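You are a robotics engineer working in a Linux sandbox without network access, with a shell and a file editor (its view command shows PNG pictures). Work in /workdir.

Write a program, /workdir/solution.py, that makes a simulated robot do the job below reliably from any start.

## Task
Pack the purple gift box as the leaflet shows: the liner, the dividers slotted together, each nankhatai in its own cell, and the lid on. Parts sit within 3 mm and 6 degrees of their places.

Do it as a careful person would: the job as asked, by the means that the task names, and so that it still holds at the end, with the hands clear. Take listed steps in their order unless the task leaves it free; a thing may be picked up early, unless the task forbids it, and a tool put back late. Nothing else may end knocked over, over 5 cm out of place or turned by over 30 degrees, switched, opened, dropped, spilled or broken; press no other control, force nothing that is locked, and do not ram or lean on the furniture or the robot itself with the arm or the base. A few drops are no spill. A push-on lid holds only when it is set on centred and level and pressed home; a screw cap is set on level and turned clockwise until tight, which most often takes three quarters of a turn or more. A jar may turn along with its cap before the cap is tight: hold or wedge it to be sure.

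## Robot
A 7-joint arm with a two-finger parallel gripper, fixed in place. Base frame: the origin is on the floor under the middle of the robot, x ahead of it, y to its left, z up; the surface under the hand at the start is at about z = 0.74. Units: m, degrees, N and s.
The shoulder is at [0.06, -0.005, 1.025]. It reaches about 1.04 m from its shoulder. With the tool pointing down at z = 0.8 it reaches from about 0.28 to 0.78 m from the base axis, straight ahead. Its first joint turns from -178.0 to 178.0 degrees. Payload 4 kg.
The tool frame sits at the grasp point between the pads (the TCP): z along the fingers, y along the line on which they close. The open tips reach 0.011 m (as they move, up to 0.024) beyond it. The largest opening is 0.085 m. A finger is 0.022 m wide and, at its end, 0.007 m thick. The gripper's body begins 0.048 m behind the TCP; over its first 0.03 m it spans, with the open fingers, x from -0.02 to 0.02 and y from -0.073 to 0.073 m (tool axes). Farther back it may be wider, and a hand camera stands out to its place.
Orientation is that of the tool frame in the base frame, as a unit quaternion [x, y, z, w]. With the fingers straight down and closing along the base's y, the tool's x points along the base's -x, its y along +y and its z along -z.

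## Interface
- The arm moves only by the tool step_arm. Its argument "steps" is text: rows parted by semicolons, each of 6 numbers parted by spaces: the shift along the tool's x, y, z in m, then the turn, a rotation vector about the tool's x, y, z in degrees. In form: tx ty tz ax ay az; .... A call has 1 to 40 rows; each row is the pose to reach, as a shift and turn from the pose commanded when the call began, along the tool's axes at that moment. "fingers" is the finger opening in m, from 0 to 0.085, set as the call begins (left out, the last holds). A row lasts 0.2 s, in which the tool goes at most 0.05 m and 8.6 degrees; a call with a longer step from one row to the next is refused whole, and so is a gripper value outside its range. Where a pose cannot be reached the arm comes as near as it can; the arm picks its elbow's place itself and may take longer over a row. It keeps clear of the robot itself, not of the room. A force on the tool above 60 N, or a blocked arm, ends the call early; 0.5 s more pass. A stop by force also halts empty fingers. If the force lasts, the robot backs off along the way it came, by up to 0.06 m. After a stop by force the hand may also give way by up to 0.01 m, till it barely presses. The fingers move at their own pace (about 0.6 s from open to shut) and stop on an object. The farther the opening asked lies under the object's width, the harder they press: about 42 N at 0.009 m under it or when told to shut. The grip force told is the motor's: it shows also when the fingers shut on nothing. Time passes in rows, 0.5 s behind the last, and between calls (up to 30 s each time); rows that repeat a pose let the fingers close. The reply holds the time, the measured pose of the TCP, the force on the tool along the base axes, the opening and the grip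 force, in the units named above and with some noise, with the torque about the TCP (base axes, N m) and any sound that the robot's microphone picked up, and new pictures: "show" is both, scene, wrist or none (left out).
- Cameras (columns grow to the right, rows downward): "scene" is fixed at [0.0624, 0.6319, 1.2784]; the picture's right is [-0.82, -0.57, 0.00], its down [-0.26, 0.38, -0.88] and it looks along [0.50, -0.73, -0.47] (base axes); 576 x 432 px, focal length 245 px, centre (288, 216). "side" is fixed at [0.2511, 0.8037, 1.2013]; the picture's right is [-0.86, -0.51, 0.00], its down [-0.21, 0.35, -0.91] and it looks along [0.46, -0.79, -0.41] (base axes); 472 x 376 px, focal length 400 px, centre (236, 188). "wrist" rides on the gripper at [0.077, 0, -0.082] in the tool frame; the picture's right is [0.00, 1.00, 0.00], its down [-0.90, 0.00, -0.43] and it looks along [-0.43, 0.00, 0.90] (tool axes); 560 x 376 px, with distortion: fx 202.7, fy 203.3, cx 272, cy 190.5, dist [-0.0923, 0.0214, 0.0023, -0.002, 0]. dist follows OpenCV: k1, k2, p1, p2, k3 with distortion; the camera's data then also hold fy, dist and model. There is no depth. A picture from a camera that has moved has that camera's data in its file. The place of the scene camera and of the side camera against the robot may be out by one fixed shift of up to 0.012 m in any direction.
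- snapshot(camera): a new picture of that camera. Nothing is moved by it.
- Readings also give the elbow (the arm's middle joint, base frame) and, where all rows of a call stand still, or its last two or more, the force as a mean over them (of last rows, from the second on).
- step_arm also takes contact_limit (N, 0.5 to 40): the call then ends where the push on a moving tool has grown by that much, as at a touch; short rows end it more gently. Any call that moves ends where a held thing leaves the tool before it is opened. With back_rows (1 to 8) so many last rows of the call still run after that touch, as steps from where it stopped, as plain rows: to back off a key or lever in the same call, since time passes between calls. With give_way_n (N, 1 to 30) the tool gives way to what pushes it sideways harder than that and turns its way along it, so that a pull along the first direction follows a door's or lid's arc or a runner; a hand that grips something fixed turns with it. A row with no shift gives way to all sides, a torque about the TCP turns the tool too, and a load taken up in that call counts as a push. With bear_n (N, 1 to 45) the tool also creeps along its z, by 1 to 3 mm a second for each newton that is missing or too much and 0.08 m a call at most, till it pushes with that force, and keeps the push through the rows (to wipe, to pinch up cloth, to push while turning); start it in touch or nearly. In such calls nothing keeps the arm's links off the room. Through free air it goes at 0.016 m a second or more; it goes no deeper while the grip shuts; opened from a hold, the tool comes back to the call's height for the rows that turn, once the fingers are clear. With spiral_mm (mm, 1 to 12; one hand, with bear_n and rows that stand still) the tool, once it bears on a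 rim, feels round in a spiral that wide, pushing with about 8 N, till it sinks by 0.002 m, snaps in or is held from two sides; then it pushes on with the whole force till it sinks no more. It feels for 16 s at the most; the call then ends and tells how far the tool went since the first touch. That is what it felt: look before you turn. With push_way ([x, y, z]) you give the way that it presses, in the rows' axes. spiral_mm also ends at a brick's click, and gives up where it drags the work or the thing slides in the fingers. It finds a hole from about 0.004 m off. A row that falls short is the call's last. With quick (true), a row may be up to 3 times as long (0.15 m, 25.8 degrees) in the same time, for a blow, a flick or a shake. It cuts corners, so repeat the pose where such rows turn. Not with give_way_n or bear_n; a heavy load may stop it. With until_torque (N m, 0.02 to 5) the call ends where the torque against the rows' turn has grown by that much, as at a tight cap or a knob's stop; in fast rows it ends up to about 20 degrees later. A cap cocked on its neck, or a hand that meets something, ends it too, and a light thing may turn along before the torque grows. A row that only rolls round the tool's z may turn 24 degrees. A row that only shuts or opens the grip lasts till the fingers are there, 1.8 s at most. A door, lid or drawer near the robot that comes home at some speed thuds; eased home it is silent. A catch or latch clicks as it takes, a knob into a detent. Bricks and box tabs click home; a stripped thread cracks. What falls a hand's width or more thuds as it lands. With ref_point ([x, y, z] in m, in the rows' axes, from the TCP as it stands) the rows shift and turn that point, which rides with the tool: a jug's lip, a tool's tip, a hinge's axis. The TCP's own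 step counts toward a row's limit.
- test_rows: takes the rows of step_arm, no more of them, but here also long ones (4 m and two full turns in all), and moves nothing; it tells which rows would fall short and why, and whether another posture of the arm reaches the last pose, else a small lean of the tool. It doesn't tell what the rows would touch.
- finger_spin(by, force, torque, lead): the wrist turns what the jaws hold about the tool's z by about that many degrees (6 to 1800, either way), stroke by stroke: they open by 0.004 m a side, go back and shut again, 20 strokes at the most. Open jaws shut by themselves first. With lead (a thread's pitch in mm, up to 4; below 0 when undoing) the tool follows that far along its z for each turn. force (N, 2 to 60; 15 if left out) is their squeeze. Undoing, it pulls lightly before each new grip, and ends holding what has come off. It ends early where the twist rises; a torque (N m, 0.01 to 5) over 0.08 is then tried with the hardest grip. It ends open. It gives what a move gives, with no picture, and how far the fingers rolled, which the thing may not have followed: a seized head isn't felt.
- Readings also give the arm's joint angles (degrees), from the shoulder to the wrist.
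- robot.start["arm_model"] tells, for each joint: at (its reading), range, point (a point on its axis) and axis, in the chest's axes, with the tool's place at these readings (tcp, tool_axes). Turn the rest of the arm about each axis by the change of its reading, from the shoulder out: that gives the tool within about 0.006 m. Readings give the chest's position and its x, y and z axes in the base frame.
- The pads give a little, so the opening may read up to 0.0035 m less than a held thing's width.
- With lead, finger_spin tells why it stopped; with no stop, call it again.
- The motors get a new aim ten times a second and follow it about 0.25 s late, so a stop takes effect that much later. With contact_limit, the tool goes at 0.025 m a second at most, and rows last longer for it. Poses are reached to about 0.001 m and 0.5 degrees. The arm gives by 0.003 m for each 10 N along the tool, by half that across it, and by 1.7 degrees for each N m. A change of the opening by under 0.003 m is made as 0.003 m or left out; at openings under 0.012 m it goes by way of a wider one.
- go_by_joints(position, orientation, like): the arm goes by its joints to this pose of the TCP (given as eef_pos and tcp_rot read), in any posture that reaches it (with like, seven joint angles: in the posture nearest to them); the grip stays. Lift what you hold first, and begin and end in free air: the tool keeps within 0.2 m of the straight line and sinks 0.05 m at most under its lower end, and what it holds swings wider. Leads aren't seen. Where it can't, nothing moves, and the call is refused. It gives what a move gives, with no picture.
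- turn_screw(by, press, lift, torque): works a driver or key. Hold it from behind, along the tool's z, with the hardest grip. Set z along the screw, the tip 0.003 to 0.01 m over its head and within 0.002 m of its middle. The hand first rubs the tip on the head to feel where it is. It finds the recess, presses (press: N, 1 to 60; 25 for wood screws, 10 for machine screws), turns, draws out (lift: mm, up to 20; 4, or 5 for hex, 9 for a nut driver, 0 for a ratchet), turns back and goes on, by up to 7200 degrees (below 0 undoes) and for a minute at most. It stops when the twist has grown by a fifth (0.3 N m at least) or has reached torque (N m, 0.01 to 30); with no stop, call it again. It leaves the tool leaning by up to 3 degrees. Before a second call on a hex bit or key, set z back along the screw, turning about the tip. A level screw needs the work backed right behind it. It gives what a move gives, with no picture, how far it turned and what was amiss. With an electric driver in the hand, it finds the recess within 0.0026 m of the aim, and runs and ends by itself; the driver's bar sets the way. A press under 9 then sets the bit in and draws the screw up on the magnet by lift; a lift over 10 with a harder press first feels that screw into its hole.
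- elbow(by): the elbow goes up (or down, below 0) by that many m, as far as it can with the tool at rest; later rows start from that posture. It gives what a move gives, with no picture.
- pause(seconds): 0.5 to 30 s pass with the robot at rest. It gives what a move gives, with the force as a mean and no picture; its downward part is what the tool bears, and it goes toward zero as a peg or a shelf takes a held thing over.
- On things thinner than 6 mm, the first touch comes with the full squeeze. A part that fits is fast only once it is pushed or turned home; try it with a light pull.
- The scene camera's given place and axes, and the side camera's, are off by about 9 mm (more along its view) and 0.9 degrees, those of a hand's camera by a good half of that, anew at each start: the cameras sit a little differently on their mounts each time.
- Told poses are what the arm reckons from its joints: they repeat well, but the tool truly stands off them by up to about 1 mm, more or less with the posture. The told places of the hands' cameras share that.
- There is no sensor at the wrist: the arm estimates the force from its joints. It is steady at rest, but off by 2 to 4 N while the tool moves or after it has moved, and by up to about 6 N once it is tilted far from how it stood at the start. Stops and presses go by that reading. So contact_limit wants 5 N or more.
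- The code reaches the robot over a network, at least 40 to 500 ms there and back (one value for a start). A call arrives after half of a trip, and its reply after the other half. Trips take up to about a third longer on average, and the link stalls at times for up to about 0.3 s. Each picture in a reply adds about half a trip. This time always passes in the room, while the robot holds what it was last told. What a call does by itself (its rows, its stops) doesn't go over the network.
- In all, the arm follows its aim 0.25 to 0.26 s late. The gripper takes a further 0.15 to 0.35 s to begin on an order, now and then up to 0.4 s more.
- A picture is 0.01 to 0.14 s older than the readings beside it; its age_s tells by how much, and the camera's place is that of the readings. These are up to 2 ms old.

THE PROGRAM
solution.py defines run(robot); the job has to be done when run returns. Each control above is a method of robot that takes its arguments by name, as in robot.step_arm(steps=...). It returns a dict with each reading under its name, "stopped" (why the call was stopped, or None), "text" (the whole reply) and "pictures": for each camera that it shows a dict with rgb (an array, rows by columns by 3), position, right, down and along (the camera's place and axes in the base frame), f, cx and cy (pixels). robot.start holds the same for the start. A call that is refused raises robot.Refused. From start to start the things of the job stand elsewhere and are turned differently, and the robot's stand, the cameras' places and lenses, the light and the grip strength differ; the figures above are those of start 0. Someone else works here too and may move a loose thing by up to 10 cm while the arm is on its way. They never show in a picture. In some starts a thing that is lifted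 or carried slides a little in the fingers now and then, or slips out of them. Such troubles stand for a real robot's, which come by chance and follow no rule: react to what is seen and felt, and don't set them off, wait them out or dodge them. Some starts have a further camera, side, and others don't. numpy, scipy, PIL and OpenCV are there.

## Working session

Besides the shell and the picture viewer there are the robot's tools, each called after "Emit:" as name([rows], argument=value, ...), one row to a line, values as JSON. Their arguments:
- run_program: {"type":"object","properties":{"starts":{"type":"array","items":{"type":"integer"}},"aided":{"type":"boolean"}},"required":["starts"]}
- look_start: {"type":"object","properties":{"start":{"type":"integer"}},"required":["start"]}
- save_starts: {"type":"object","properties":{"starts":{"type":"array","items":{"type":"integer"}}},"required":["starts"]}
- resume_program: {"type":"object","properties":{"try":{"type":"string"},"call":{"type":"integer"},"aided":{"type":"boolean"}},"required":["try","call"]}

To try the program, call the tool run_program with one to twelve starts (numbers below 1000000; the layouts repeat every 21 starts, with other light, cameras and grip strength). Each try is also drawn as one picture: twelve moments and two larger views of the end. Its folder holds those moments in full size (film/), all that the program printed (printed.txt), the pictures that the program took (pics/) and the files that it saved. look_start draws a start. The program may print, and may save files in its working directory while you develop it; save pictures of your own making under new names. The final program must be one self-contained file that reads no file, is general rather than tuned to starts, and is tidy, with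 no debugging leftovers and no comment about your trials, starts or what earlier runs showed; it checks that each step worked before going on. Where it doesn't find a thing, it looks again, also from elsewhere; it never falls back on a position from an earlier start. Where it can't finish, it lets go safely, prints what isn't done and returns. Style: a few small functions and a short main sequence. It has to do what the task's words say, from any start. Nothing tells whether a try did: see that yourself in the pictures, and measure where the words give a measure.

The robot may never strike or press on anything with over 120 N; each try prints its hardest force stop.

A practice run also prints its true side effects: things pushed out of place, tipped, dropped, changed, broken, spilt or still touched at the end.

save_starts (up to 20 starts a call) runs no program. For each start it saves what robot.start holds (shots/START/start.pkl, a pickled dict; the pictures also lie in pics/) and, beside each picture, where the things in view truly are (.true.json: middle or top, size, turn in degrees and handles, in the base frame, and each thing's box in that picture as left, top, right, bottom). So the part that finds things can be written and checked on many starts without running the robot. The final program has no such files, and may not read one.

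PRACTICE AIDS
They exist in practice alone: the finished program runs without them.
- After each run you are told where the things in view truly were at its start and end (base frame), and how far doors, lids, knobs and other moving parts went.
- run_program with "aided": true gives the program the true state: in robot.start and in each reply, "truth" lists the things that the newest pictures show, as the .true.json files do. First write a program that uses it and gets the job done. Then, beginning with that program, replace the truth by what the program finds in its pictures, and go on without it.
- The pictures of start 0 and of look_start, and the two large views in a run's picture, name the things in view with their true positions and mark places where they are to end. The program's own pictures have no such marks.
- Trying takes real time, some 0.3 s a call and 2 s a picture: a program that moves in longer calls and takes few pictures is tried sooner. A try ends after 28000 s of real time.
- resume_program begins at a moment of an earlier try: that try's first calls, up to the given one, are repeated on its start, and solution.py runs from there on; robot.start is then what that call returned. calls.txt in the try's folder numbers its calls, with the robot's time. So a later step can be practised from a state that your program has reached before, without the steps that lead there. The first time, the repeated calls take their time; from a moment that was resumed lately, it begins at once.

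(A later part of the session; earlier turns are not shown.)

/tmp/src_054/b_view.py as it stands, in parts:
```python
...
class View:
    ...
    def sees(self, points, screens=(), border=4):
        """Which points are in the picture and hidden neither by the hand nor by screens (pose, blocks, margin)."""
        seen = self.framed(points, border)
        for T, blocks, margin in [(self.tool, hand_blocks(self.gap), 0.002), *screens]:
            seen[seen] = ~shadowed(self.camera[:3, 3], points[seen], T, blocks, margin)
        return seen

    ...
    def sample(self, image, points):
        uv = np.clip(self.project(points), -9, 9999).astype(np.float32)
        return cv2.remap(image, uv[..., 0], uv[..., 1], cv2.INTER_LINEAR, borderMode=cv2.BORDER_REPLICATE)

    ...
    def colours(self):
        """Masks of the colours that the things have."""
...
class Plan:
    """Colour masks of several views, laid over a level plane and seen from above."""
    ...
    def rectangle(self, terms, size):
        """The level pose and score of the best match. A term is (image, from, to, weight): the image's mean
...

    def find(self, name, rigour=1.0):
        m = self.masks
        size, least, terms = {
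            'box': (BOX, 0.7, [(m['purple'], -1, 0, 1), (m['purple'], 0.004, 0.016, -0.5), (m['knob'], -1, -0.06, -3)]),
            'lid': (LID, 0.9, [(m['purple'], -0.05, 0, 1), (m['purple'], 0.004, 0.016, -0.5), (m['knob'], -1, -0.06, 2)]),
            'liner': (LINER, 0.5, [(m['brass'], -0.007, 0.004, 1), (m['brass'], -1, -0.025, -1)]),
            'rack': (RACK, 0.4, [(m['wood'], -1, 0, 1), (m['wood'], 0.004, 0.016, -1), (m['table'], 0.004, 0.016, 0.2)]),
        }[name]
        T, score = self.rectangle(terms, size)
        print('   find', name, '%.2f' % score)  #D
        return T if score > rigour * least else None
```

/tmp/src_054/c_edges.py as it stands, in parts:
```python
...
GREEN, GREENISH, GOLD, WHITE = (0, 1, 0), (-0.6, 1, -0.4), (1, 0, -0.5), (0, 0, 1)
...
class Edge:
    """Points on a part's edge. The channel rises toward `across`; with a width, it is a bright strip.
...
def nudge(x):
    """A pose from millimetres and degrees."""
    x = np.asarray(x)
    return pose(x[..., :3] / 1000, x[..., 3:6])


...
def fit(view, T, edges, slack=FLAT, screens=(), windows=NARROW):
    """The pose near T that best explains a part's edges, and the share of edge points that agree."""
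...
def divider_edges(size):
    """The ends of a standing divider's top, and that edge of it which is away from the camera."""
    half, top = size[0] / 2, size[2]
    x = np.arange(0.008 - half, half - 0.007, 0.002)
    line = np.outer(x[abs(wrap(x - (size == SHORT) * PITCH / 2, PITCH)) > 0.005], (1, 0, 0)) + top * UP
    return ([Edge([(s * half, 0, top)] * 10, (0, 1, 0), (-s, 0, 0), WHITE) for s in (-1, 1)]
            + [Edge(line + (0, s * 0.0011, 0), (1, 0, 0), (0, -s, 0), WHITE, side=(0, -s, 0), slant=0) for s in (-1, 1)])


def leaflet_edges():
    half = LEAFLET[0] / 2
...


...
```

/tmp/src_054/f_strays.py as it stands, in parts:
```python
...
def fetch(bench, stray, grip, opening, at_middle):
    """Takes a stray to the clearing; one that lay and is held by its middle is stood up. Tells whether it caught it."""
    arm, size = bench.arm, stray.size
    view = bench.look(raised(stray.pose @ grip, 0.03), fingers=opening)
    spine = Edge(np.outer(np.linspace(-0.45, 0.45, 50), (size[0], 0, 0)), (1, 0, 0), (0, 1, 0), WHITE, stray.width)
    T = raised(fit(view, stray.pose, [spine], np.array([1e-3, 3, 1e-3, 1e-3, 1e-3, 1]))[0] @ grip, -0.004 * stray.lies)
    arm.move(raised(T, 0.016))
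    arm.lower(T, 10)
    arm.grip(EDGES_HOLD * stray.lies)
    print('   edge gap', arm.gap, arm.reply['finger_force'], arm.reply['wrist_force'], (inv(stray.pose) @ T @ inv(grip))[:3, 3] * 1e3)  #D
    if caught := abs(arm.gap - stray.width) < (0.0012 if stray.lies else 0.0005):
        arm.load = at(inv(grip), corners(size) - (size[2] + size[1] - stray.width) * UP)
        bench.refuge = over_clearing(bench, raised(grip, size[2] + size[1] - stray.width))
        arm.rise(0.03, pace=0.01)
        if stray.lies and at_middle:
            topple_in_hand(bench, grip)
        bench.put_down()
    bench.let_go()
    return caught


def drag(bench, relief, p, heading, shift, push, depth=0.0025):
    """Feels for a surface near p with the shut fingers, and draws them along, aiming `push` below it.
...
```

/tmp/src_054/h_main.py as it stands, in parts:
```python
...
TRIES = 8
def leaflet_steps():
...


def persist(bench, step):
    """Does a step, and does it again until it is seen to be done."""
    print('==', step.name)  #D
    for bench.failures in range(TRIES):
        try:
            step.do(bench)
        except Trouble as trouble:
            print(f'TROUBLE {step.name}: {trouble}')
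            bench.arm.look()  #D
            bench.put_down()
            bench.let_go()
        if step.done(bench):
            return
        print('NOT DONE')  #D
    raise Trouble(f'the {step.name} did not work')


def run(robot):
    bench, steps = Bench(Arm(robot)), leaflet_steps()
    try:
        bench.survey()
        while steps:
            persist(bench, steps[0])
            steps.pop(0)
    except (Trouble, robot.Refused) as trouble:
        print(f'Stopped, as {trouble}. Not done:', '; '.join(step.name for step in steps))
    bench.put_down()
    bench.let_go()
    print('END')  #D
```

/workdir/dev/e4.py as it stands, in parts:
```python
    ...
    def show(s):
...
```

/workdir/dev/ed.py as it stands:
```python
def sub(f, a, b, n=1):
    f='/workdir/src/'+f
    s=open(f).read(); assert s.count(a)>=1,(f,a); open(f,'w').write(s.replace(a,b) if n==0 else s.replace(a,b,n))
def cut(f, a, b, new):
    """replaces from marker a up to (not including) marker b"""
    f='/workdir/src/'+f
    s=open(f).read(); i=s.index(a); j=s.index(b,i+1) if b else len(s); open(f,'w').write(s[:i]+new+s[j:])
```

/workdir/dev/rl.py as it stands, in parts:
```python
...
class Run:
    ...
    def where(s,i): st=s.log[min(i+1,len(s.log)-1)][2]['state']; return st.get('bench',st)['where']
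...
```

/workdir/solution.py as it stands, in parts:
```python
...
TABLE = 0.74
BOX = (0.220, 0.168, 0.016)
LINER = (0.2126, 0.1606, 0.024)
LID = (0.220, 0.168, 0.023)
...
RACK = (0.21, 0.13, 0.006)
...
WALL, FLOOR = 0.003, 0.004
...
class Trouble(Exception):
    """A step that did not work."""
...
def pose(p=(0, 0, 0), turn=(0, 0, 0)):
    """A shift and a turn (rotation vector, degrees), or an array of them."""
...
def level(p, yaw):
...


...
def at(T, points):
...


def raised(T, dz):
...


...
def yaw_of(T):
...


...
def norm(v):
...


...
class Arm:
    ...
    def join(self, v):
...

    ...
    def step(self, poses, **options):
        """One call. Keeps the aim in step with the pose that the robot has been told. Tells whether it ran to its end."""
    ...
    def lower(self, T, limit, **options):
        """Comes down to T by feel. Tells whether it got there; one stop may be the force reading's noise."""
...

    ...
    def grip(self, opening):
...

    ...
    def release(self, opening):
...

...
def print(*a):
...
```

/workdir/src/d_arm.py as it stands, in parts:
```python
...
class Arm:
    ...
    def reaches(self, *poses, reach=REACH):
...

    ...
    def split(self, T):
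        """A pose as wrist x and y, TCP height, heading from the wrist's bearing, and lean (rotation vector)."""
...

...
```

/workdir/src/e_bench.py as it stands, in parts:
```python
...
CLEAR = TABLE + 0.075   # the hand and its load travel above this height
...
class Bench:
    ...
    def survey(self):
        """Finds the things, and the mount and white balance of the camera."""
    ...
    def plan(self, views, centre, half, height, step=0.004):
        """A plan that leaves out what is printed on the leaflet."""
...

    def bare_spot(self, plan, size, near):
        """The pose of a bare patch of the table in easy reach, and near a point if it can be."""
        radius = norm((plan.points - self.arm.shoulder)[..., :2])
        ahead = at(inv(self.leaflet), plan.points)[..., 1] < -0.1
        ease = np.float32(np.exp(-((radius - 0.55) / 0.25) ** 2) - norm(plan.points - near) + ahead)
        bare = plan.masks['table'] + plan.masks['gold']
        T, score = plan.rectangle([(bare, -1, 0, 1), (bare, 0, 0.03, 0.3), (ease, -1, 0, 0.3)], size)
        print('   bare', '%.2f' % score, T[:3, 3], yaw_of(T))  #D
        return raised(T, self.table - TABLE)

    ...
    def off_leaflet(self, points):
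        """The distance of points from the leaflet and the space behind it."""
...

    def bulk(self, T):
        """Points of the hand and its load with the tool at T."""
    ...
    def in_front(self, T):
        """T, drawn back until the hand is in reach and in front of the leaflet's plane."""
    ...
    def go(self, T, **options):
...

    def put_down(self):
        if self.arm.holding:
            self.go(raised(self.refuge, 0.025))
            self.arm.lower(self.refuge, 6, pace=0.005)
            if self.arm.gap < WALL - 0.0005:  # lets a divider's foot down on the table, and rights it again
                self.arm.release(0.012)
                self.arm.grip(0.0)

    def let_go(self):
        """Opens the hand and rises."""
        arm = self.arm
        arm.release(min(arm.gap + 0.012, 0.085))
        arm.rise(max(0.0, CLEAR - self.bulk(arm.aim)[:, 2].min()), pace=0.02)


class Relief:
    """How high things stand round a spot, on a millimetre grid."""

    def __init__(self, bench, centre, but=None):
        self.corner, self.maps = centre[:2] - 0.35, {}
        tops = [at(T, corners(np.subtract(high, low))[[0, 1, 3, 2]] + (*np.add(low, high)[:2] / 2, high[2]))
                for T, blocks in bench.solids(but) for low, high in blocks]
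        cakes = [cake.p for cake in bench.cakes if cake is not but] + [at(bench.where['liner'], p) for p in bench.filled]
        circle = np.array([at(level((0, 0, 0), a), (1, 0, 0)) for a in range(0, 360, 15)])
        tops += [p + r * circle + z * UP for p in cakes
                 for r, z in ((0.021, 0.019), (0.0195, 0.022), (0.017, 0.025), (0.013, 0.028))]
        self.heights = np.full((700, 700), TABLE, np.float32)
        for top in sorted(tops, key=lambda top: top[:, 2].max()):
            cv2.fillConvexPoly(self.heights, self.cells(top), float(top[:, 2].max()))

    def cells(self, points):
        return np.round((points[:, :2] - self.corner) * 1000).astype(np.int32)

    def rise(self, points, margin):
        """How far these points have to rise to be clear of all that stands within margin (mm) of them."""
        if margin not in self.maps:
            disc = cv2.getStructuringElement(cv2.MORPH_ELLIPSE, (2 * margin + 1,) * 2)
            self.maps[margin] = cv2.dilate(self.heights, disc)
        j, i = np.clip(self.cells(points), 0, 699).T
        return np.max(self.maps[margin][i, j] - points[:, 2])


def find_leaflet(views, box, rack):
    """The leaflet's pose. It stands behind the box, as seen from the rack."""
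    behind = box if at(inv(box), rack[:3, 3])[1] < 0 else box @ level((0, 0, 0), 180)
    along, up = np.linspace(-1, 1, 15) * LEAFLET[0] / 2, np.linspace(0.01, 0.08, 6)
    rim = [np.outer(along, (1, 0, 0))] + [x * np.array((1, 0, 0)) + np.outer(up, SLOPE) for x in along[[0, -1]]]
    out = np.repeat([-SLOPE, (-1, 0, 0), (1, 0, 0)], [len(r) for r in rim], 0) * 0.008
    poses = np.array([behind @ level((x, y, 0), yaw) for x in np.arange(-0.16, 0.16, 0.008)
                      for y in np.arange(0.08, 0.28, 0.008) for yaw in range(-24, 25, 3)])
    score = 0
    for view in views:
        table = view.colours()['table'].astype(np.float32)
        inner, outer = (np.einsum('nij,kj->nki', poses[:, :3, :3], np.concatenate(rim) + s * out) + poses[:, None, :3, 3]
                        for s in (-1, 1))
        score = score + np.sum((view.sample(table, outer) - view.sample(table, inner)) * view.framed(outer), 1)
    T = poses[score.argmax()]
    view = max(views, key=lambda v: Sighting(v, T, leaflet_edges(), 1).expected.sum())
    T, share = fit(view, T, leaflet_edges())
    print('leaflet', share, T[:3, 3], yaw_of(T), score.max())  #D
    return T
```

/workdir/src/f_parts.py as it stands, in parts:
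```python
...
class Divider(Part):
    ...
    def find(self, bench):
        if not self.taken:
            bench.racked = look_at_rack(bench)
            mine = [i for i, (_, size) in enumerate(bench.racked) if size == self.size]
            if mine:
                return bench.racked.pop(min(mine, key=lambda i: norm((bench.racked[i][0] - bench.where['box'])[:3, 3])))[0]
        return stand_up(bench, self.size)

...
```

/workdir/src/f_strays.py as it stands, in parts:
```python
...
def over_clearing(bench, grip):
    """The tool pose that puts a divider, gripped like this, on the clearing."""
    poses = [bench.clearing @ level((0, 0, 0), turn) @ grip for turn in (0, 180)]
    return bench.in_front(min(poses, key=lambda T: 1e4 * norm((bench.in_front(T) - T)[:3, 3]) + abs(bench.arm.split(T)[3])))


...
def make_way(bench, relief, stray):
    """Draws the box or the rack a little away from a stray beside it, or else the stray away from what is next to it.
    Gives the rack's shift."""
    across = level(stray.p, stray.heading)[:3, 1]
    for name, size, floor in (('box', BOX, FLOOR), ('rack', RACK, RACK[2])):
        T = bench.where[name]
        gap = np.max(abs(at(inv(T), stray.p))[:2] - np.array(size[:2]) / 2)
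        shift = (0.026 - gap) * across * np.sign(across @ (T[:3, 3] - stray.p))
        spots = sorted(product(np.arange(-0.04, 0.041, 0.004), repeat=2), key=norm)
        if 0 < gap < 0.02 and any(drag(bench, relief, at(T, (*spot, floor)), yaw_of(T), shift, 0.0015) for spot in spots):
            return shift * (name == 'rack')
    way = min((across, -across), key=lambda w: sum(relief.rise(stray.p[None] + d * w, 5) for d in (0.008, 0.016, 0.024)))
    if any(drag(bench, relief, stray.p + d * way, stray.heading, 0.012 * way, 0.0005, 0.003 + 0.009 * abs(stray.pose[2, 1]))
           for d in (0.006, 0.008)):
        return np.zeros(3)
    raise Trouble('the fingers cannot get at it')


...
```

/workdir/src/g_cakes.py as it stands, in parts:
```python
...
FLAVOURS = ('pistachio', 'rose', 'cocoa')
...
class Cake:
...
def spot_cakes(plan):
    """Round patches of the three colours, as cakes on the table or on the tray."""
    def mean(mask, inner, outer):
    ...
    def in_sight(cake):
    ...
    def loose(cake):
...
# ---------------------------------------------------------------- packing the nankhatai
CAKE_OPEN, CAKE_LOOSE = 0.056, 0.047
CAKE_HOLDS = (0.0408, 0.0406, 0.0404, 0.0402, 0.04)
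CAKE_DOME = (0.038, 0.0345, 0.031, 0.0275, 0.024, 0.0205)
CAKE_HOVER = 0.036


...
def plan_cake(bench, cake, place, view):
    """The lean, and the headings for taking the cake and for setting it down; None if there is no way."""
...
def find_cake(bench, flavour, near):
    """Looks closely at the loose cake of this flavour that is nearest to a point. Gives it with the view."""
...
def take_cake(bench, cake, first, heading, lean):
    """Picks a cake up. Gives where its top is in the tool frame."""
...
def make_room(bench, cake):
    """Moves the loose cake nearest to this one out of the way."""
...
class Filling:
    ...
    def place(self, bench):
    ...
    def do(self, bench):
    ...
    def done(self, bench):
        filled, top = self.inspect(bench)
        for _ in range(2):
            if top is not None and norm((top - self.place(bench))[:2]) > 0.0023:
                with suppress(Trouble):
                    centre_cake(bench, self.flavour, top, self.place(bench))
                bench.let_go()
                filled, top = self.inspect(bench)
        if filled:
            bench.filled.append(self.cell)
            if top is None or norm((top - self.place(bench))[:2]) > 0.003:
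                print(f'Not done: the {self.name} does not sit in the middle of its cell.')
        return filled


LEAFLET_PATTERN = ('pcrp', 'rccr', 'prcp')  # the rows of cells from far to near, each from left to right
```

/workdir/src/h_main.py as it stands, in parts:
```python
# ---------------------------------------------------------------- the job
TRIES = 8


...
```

```bash
cd /workdir; python3 - <<'E'
exec(open('/workdir/dev/ed.py').read())
cut('h_main.py','def persist(',None,'''def persist(bench, step):
    """Does a step, and does it again until it is seen to be done."""
    print('==', step.name)  #D
    for failures in range(TRIES):
        bench.failures = failures
        try:
            step.do(bench)
        except (Trouble, bench.arm.robot.Refused) as trouble:
            print(f'The {step.name} needs another go: {trouble}.')
            print(f'TROUBLE {step.name}: {trouble}')  #D
            bench.free_hand()
        if step.done(bench):
            return
        print('NOT DONE')  #D
    raise Trouble(f'the {step.name} did not work')


def run(robot):
    bench, steps = Bench(Arm(robot)), leaflet_steps()
    try:
        bench.survey()
        while steps:
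            persist(bench, steps[0])
            steps.pop(0)
    except (Trouble, robot.Refused) as trouble:
        print(f'Stopped, as {trouble}. Not done:', '; '.join(step.name for step in steps))
    finally:
        with suppress(Trouble, robot.Refused):
            bench.free_hand()
    print('END')  #D
''')
cut('e_bench.py','    def put_down(self):','class Relief','''    def put_down(self):
        self.go(raised(self.refuge, 0.025))
        self.arm.lower(self.refuge, 6, pace=0.005)
        if self.arm.gap < WALL - 0.0005:  # lets a divider's foot down on the table, and rights it again
            self.arm.release(0.012)
            self.arm.grip(0.0)

    def free_hand(self):
        """Puts down what the hand holds, opens it and rises."""
        arm = self.arm
        if arm.holding:
            with suppress(Trouble):
                self.put_down()
        arm.release(min(arm.gap + 0.012, 0.085))
        arm.rise(max(0.0, CLEAR - self.bulk(arm.aim)[:, 2].min()), pace=0.02)


''')
sub('f_strays.py','''        bench.put_down()
    bench.let_go()
''','''    bench.free_hand()
''')
sub('g_cakes.py','bench.let_go()','bench.free_hand()')
E
grep -n "let_go\|put_down" src/*.py
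cat > dev/final.sh <<'E'
#!/bin/bash
# final.sh: solution.py without the development lines
cd /workdir; cat src/*.py | grep -v '#D$' > solution.py; python3 -m py_compile solution.py
E
chmod +x dev/final.sh; dev/final.sh; wc solution.py; awk 'length>120{print FILENAME":"FNR": "length}' solution.py | wc -l; awk 'length>120{print FNR": "$0}' solution.py
cat > /tmp/unused.py <<'E'
import ast,re,collections
s=open('/workdir/solution.py').read(); t=ast.parse(s)
loads=collections.Counter([n.id for n in ast.walk(t) if isinstance(n,ast.Name) and isinstance(n.ctx,ast.Load)]+[n.attr for n in ast.walk(t) if isinstance(n,ast.Attribute) and isinstance(n.ctx,ast.Load)])
for n in ast.walk(t):
    if isinstance(n,(ast.FunctionDef,ast.ClassDef)) and not loads[n.name] and not n.name.startswith('__'): print('def',n.name)
    if isinstance(n,ast.Attribute) and isinstance(n.ctx,ast.Store) and not loads[n.attr]: print('attr',n.attr,n.lineno)
    if isinstance(n,(ast.Import,ast.ImportFrom)):
        for a in n.names:
            if not loads[a.asname or a.name]: print('import',a.name)
    if isinstance(n,ast.Name) and isinstance(n.ctx,ast.Store) and not loads[n.id] and n.id!='_': print('name',n.id,n.lineno)
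    if isinstance(n,ast.FunctionDef):
        l={m.id for m in ast.walk(n) if isinstance(m,ast.Name) and isinstance(m.ctx,ast.Load)}
        for m in ast.walk(n):
            if isinstance(m,ast.Name) and isinstance(m.ctx,ast.Store) and m.id not in l and m.id!='_': print('local',n.name,m.id,m.lineno)
        for a in n.args.args:
            if a.arg not in l and a.arg!='self': print('arg',n.name,a.arg,n.lineno)
        if n.end_lineno-n.lineno>28: print('long',n.name,n.end_lineno-n.lineno)
E
python3 /tmp/unused.py; grep -n "print" solution.py
```

```text
src/e_bench.py:183:    def put_down(self):
src/e_bench.py:195:                self.put_down()
 1709 10520 81808 solution.py
19
299:             'lid': (LID, 0.9, [(m['purple'], -0.05, 0, 1), (m['purple'], 0.004, 0.016, -0.5), (m['knob'], -1, -0.06, 2)]),
301:             'rack': (RACK, 0.4, [(m['wood'], -1, 0, 1), (m['wood'], 0.004, 0.016, -1), (m['table'], 0.004, 0.016, 0.2)]),
445:             + [Edge(line + (0, s * 0.0011, 0), (1, 0, 0), (0, -s, 0), WHITE, side=(0, -s, 0), slant=0) for s in (-1, 1)])
552:         """One call. Keeps the aim in step with the pose that the robot has been told. Tells whether it ran to its end."""
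847:         cakes = [cake.p for cake in bench.cakes if cake is not but] + [at(bench.where['liner'], p) for p in bench.filled]
878:         inner, outer = (np.einsum('nij,kj->nki', poses[:, :3, :3], np.concatenate(rim) + s * out) + poses[:, None, :3, 3]
983:                 return bench.racked.pop(min(mine, key=lambda i: norm((bench.racked[i][0] - bench.where['box'])[:3, 3])))[0]
1166:     narrow = [cv2.morphologyEx(np.nan_to_num(image), cv2.MORPH_TOPHAT, np.ones((35, 35))) + 0 * image for image in images]
1172:     return level((a + b) / 2, np.degrees(np.arctan2(way[:, 1], way[:, 0]))) @ pose(turn=np.outer(way[:, 2], (0, -57.3, 0)))
1186:             change = rng.normal(size=(15, 40, 6)) * spread * (12, 1.5, 3, spin, 1.5, 1) * (rng.random((15, 40, 6)) < 0.5)
1200:     rows = np.concatenate([view.sample(np.log(view.raw[..., 2] + 6), points)[view.sees(points).all(1)] for view in views])
1245:     return relief.rise(points, 1) < 0 and bench.off_leaflet(points).min() > 0.008 and bench.arm.reaches(T, raised(T, 0.04))
1264:     return bench.in_front(min(poses, key=lambda T: 1e4 * norm((bench.in_front(T) - T)[:3, 3]) + abs(bench.arm.split(T)[3])))
1330:         if 0 < gap < 0.02 and any(drag(bench, relief, at(T, (*spot, floor)), yaw_of(T), shift, 0.0015) for spot in spots):
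1332:     way = min((across, -across), key=lambda w: sum(relief.rise(stray.p[None] + d * w, 5) for d in (0.008, 0.016, 0.024)))
1333:     if any(drag(bench, relief, stray.p + d * way, stray.heading, 0.012 * way, 0.0005, 0.003 + 0.009 * abs(stray.pose[2, 1]))
1389:         cakes.append(Cake(FLAVOURS[scores[:, i[0], i[1]].argmax()], np.r_[plan.points[i][:2], TABLE + FLOOR * (table[i] < 0.35)]))
1433:     bench.cakes = [c for c in bench.cakes if not in_sight(c)] + [c for c in spot_cakes(plan) if in_sight(c) and loose(c)]
1653:         return top is not None or Plan([view], place, 0.014, place[2] + 0.022, 0.002).masks[self.flavour].mean() > 0.4, top
long find_edge 37
local find_leaflet share 883
def run
local bare_spot score 731
arg refuge held 926
arg aside held 929
arg aside held 960
arg put bench 986
arg put T 986
721:        """A plan that leaves out what is printed on the leaflet."""
1666:                print(f'Not done: the {self.name} does not sit in the middle of its cell.')
1691:            print(f'The {step.name} needs another go: {trouble}.')
1706:        print(f'Stopped, as {trouble}. Not done:', '; '.join(step.name for step in steps))
```

```bash
cd /workdir; python3 - <<'E'
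exec(open('/workdir/dev/ed.py').read())
cut('b_view.py','''    def find(self, name, rigour=1.0):''','''        T, score = self.rectangle(terms, size)''','''    def find(self, name, rigour=1.0):
        """The rough pose of a thing, by its colours inside and round its outline; None if it does not show."""
        purple, knob, brass, wood, table = (self.masks[name] for name in ('purple', 'knob', 'brass', 'wood', 'table'))
        size, least, terms = {
            'box': (BOX, 0.7, [(purple, -1, 0, 1), (purple, 0.004, 0.016, -0.5), (knob, -1, -0.06, -3)]),
            'lid': (LID, 0.9, [(purple, -0.05, 0, 1), (purple, 0.004, 0.016, -0.5), (knob, -1, -0.06, 2)]),
            'liner': (LINER, 0.5, [(brass, -0.007, 0.004, 1), (brass, -1, -0.025, -1)]),
            'rack': (RACK, 0.4, [(wood, -1, 0, 1), (wood, 0.004, 0.016, -1), (table, 0.004, 0.016, 0.2)]),
        }[name]
''')
sub('b_view.py',"(self.masks[name] for name in ('purple', 'knob', 'brass', 'wood', 'table'))","(self.masks[c] for c in ('purple', 'knob', 'brass', 'wood', 'table'))")
sub('c_edges.py','''    return ([Edge([(s * half, 0, top)] * 10, (0, 1, 0), (-s, 0, 0), WHITE) for s in (-1, 1)]
            + [Edge(line + (0, s * 0.0011, 0), (1, 0, 0), (0, -s, 0), WHITE, side=(0, -s, 0), slant=0) for s in (-1, 1)])
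''','''    ends = [Edge([(s * half, 0, top)] * 10, (0, 1, 0), (-s, 0, 0), WHITE) for s in (-1, 1)]
    sides = [Edge(line + (0, s * 0.0011, 0), (1, 0, 0), (0, -s, 0), WHITE, side=(0, -s, 0), slant=0) for s in (-1, 1)]
    return ends + sides
''')
sub('d_arm.py','''"""One call. Keeps the aim in step with the pose that the robot has been told. Tells whether it ran to its end."""''','''"""One call. Keeps the aim in step with the pose that the robot was told. Tells whether it ran to its end."""''')
sub('e_bench.py','''        cakes = [cake.p for cake in bench.cakes if cake is not but] + [at(bench.where['liner'], p) for p in bench.filled]
''','''        cakes = [cake.p for cake in bench.cakes if cake is not but]
        cakes += [at(bench.where['liner'], cell) for cell in bench.filled]
''')
sub('e_bench.py','''    score = 0
    for view in views:
        table = view.colours()['table'].astype(np.float32)
        inner, outer = (np.einsum('nij,kj->nki', poses[:, :3, :3], np.concatenate(rim) + s * out) + poses[:, None, :3, 3]
                        for s in (-1, 1))
''','''    inner, outer = (np.einsum('nij,kj->nki', poses[:, :3, :3], np.concatenate(rim) + s * out) + poses[:, None, :3, 3]
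                    for s in (-1, 1))
    score = 0
    for view in views:
        table = view.colours()['table'].astype(np.float32)
''')
sub('e_bench.py','''    T, share = fit(view, T, leaflet_edges())
    print('leaflet', share, T[:3, 3], yaw_of(T), score.max())  #D
    return T''','''    print('leaflet', fit(view, T, leaflet_edges())[1], T[:3, 3], yaw_of(T), score.max())  #D
    return fit(view, T, leaflet_edges())[0]''')
sub('e_bench.py','''        T, score = plan.rectangle([(bare''','''        T, _ = plan.rectangle([(bare''')
sub('e_bench.py',"print('   bare', '%.2f' % score,","print('   bare', '%.2f' % _,")
sub('f_parts.py','''            mine = [i for i, (_, size) in enumerate(bench.racked) if size == self.size]
            if mine:
                return bench.racked.pop(min(mine, key=lambda i: norm((bench.racked[i][0] - bench.where['box'])[:3, 3])))[0]
''','''            mine = [(norm((T - bench.where['box'])[:3, 3]), i) for i, (T, size) in enumerate(bench.racked)
                    if size == self.size]
            if mine:
                return bench.racked.pop(min(mine)[1])[0]
''')
sub('f_strays.py','''    narrow = [cv2.morphologyEx(np.nan_to_num(image), cv2.MORPH_TOPHAT, np.ones((35, 35))) + 0 * image for image in images]
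''','''    narrow = [np.where(np.isnan(image), image, cv2.morphologyEx(np.nan_to_num(image), cv2.MORPH_TOPHAT, np.ones((35, 35))))
              for image in images]
''')
sub('f_strays.py','''    narrow = [np.where(np.isnan(image), image, cv2.morphologyEx(np.nan_to_num(image), cv2.MORPH_TOPHAT, np.ones((35, 35))))
              for image in images]
''','''    narrow = [image - cv2.morphologyEx(np.nan_to_num(image), cv2.MORPH_OPEN, np.ones((35, 35))) for image in images]
''')
sub('f_strays.py','''    return level((a + b) / 2, np.degrees(np.arctan2(way[:, 1], way[:, 0]))) @ pose(turn=np.outer(way[:, 2], (0, -57.3, 0)))
''','''    yaw, climb = np.degrees(np.arctan2(way[:, 1], way[:, 0])), np.degrees(way[:, 2])
    return level((a + b) / 2, yaw) @ pose(turn=np.outer(climb, (0, -1, 0)))
''')
sub('f_strays.py','''            change = rng.normal(size=(15, 40, 6)) * spread * (12, 1.5, 3, spin, 1.5, 1) * (rng.random((15, 40, 6)) < 0.5)
            poses = np.concatenate([best, *(best @ nudge(change))])
''','''            change = rng.normal(size=(15, 40, 6)) * spread * (12, 1.5, 3, spin, 1.5, 1)
            poses = np.concatenate([best, *(best @ nudge(change * (rng.random(change.shape) < 0.5)))])
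''')
sub('f_strays.py','''    rows = np.concatenate([view.sample(np.log(view.raw[..., 2] + 6), points)[view.sees(points).all(1)] for view in views])
''','''    rows = np.concatenate([view.sample(np.log(view.raw[..., 2] + 6), points)[view.sees(points).all(1)]
                           for view in views])
''')
sub('f_strays.py','''    return relief.rise(points, 1) < 0 and bench.off_leaflet(points).min() > 0.008 and bench.arm.reaches(T, raised(T, 0.04))
''','''    return (relief.rise(points, 1) < 0 and bench.off_leaflet(points).min() > 0.008
            and bench.arm.reaches(T, raised(T, 0.04)))
''')
sub('f_strays.py','''    poses = [bench.clearing @ level((0, 0, 0), turn) @ grip for turn in (0, 180)]
    return bench.in_front(min(poses, key=lambda T: 1e4 * norm((bench.in_front(T) - T)[:3, 3]) + abs(bench.arm.split(T)[3])))
''','''    T = min((bench.clearing @ level((0, 0, 0), turn) @ grip for turn in (0, 180)),
            key=lambda T: 1e4 * norm((bench.in_front(T) - T)[:3, 3]) + abs(bench.arm.split(T)[3]))
    return bench.in_front(T)
''')
sub('f_strays.py','''        spots = sorted(product(np.arange(-0.04, 0.041, 0.004), repeat=2), key=norm)
        if 0 < gap < 0.02 and any(drag(bench, relief, at(T, (*spot, floor)), yaw_of(T), shift, 0.0015) for spot in spots):
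            return shift * (name == 'rack')
    way = min((across, -across), key=lambda w: sum(relief.rise(stray.p[None] + d * w, 5) for d in (0.008, 0.016, 0.024)))
    if any(drag(bench, relief, stray.p + d * way, stray.heading, 0.012 * way, 0.0005, 0.003 + 0.009 * abs(stray.pose[2, 1]))
           for d in (0.006, 0.008)):
''','''        spots = [at(T, (*spot, floor)) for spot in sorted(product(np.arange(-0.04, 0.041, 0.004), repeat=2), key=norm)]
        if 0 < gap < 0.02 and any(drag(bench, relief, p, yaw_of(T), shift, 0.0015) for p in spots):
            return shift * (name == 'rack')
    way = min((across, -across),
              key=lambda way: sum(relief.rise(stray.p[None] + d * way, 5) for d in (0.008, 0.016, 0.024)))
    depth = 0.003 + 0.009 * abs(stray.pose[2, 1])
    if any(drag(bench, relief, stray.p + d * way, stray.heading, 0.012 * way, 0.0005, depth) for d in (0.006, 0.008)):
''')
sub('g_cakes.py','''        cakes.append(Cake(FLAVOURS[scores[:, i[0], i[1]].argmax()], np.r_[plan.points[i][:2], TABLE + FLOOR * (table[i] < 0.35)]))
''','''        flavour, on_tray = FLAVOURS[scores[:, i[0], i[1]].argmax()], table[i] < 0.35
        cakes.append(Cake(flavour, np.r_[plan.points[i][:2], TABLE + FLOOR * on_tray]))
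''')
sub('g_cakes.py','''    bench.cakes = [c for c in bench.cakes if not in_sight(c)] + [c for c in spot_cakes(plan) if in_sight(c) and loose(c)]
''','''    unseen = [cake for cake in bench.cakes if not in_sight(cake)]
    bench.cakes = unseen + [cake for cake in spot_cakes(plan) if in_sight(cake) and loose(cake)]
''')
sub('g_cakes.py','''        return top is not None or Plan([view], place, 0.014, place[2] + 0.022, 0.002).masks[self.flavour].mean() > 0.4, top
''','''        colour = Plan([view], place, 0.014, place[2] + 0.022, 0.002).masks[self.flavour].mean()
        return top is not None or colour > 0.4, top
''')
sub('g_cakes.py','''

LEAFLET_PATTERN = ('pcrp', 'rccr', 'prcp')  # the rows of cells from far to near, each from left to right
''','')
sub('h_main.py','TRIES = 8\n','''LEAFLET_PATTERN = ('pcrp', 'rccr', 'prcp')  # the flavours, in rows from far to near, each from left to right
TRIES = 8
''')
sub('g_cakes.py','''CAKE_OPEN, CAKE_LOOSE = 0.056, 0.047
CAKE_HOLDS = (0.0408, 0.0406, 0.0404, 0.0402, 0.04)
CAKE_DOME = (0.038, 0.0345, 0.031, 0.0275, 0.024, 0.0205)
CAKE_HOVER = 0.036
''','''CAKE_OPEN, CAKE_LOOSE = 0.056, 0.047                       # the openings for taking a cake and for letting it go
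CAKE_HOLDS = (0.0408, 0.0406, 0.0404, 0.0402, 0.04)        # ever narrower openings for holding it
CAKE_DOME = (0.038, 0.0345, 0.031, 0.0275, 0.024, 0.0205)  # the same, for pushing it by its dome
CAKE_HOVER = 0.036                                         # the height from which its cell is looked at
''')
E
dev/final.sh; awk 'length>120{print FNR": "$0}' solution.py; python3 /tmp/unused.py; tail -c 300 src/g_cakes.py; sed -n '/^class Filling/,$p' solution.py
```

```text
long find_edge 37
def run
arg refuge held 928
arg aside held 931
arg aside held 962
arg put bench 989
arg put T 989
               filled, top = self.inspect(bench)
        if filled:
            bench.filled.append(self.cell)
            if top is None or norm((top - self.place(bench))[:2]) > 0.003:
                print(f'Not done: the {self.name} does not sit in the middle of its cell.')
        return filled
class Filling:
    """A cell and the flavour that belongs in it."""

    def __init__(self, flavour, row, column):
        self.name = f'{flavour} nankhatai in row {row + 1}, column {column + 1}'
        self.flavour, self.cell = flavour, np.array(((column - 1.5) * PITCH, (1 - row) * PITCH, 0))

    def place(self, bench):
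        return at(bench.where['liner'], self.cell)

    def do(self, bench):
        cake, view = find_cake(bench, self.flavour, bench.arm.shoulder)
        while not (plan := plan_cake(bench, cake, self.place(bench), view)):
            make_room(bench, cake)
            cake, view = find_cake(bench, cake.flavour, cake.p)
        lean, heading, final = plan
        held = take_cake(bench, cake, view, heading, lean)
        for back in (0, 0.13):
            hover = raised(cake_grip(self.place(bench), final, lean), CAKE_HOVER) @ pose((0, 0, -back))
            view = bench.look(bench.arm.in_reach(hover))
            top = flower(view, self.flavour, at(view.tool, held))
            if top is None:
                if bench.arm.reply['finger_force'] < 0.35:
                    bench.arm.unload()
                raise Trouble('it does not sit in the fingers as it should')
            screens = [(level(top - CAKE[2] * UP, 0), solid_blocks(CAKE), 0.002)]
            if bench.unmoved('liner', view, screens) or bench.track('liner', view, screens):
                return set_cake(bench, cake, self.place(bench), held, lean)
        raise Trouble('the box is not to be seen')

    def inspect(self, bench):
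        """Whether the cell has its cake, and where the flower on that is; None if it does not show."""
        view = bench.locate('liner')
        place = self.place(bench)
        if (top := flower(view, self.flavour, place + CAKE[2] * UP)) is None:  # a finger may hide it
            view = bench.look_at(place, 0.11)
            top = flower(view, self.flavour, place + CAKE[2] * UP)
        colour = Plan([view], place, 0.014, place[2] + 0.022, 0.002).masks[self.flavour].mean()
        return top is not None or colour > 0.4, top

    def done(self, bench):
        filled, top = self.inspect(bench)
        for _ in range(2):
            if top is not None and norm((top - self.place(bench))[:2]) > 0.0023:
                with suppress(Trouble):
                    centre_cake(bench, self.flavour, top, self.place(bench))
                bench.free_hand()
                filled, top = self.inspect(bench)
        if filled:
            bench.filled.append(self.cell)
            if top is None or norm((top - self.place(bench))[:2]) > 0.003:
                print(f'Not done: the {self.name} does not sit in the middle of its cell.')
        return filled


# ---------------------------------------------------------------- the job
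LEAFLET_PATTERN = ('pcrp', 'rccr', 'prcp')  # the flavours, in rows from far to near, each from left to right
TRIES = 8


def leaflet_steps():
    dividers = [Divider(LONG, y * PITCH) for y in (-0.5, 0.5)] + [Divider(SHORT, x * PITCH) for x in (0, -1, 1)]
    fillings = [Filling(flavour, row, column) for flavour in FLAVOURS for row, letters in enumerate(LEAFLET_PATTERN)
                for column, letter in enumerate(letters) if letter == flavour[0]]
    return [Liner(), *dividers, *fillings, Lid()]


def persist(bench, step):
    """Does a step, and does it again until it is seen to be done."""
    for failures in range(TRIES):
        bench.failures = failures
        try:
            step.do(bench)
        except (Trouble, bench.arm.robot.Refused) as trouble:
            print(f'The {step.name} needs another go: {trouble}.')
            bench.free_hand()
        if step.done(bench):
            return
    raise Trouble(f'the {step.name} did not work')


def run(robot):
    bench, steps = Bench(Arm(robot)), leaflet_steps()
    try:
        bench.survey()
        while steps:
            persist(bench, steps[0])
            steps.pop(0)
    except (Trouble, robot.Refused) as trouble:
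        print(f'Stopped, as {trouble}. Not done:', '; '.join(step.name for step in steps))
    finally:
        with suppress(Trouble, robot.Refused):
            bench.free_hand()
```

```bash
cd /workdir; python3 - <<'E'
exec(open('/workdir/dev/ed.py').read())
cut('g_cakes.py','''    def do(self, bench):
        cake, view = find_cake(bench, self.flavour, bench.arm.shoulder)''','''        for back in (0, 0.13):''','''    def choose(self, bench):
        """A cake that the hand can get at, if need be after moving others, with its view and the plan for it."""
        near = bench.arm.shoulder
        for _ in range(4):
            cake, view = find_cake(bench, self.flavour, near)
            if plan := plan_cake(bench, cake, self.place(bench), view):
                return cake, view, plan
            make_room(bench, cake)
            near = cake.p
        raise Trouble('the hand cannot get at it')

    def do(self, bench):
        cake, view, (lean, heading, final) = self.choose(bench)
        held = take_cake(bench, cake, view, heading, lean)
''')
E
cat dev/e7.py; dev/build.sh dev/e7.py
```

```text
_insert = insert
_dropped = set()
def insert(bench, part, held, seat):
    arm = bench.arm
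    if isinstance(part, Divider) and id(part) not in _dropped:
        _dropped.add(id(part))
        rng = np.random.default_rng(int(abs(arm.tool[0, 3] * 1e6)))
        k, pace = rng.integers(0, 5), rng.uniform(0.015, 0.045)
        hover = raised(bench.where[part.base] @ seat, part.entry + 0.018) @ inv(held)
        poses = [arm.aim]
        for T in bench.way(hover): poses += arm.between(poses[-1], T, pace)
        poses = poses[1:]; k = min(k, len(poses) - 2)
        if k: arm.step(poses[:k])
        load, arm.load = arm.load, arm.load[:0]
        arm.step(poses[k:k + 2], fingers=0.012)
        arm.left_at = arm.aim
        print('DROP', k, '%.3f' % pace)
        raise Trouble('dropped on purpose')
    return _insert(bench, part, held, seat)
_steps = leaflet_steps
def leaflet_steps(): return _steps()[:6]
TRIES = 3
```

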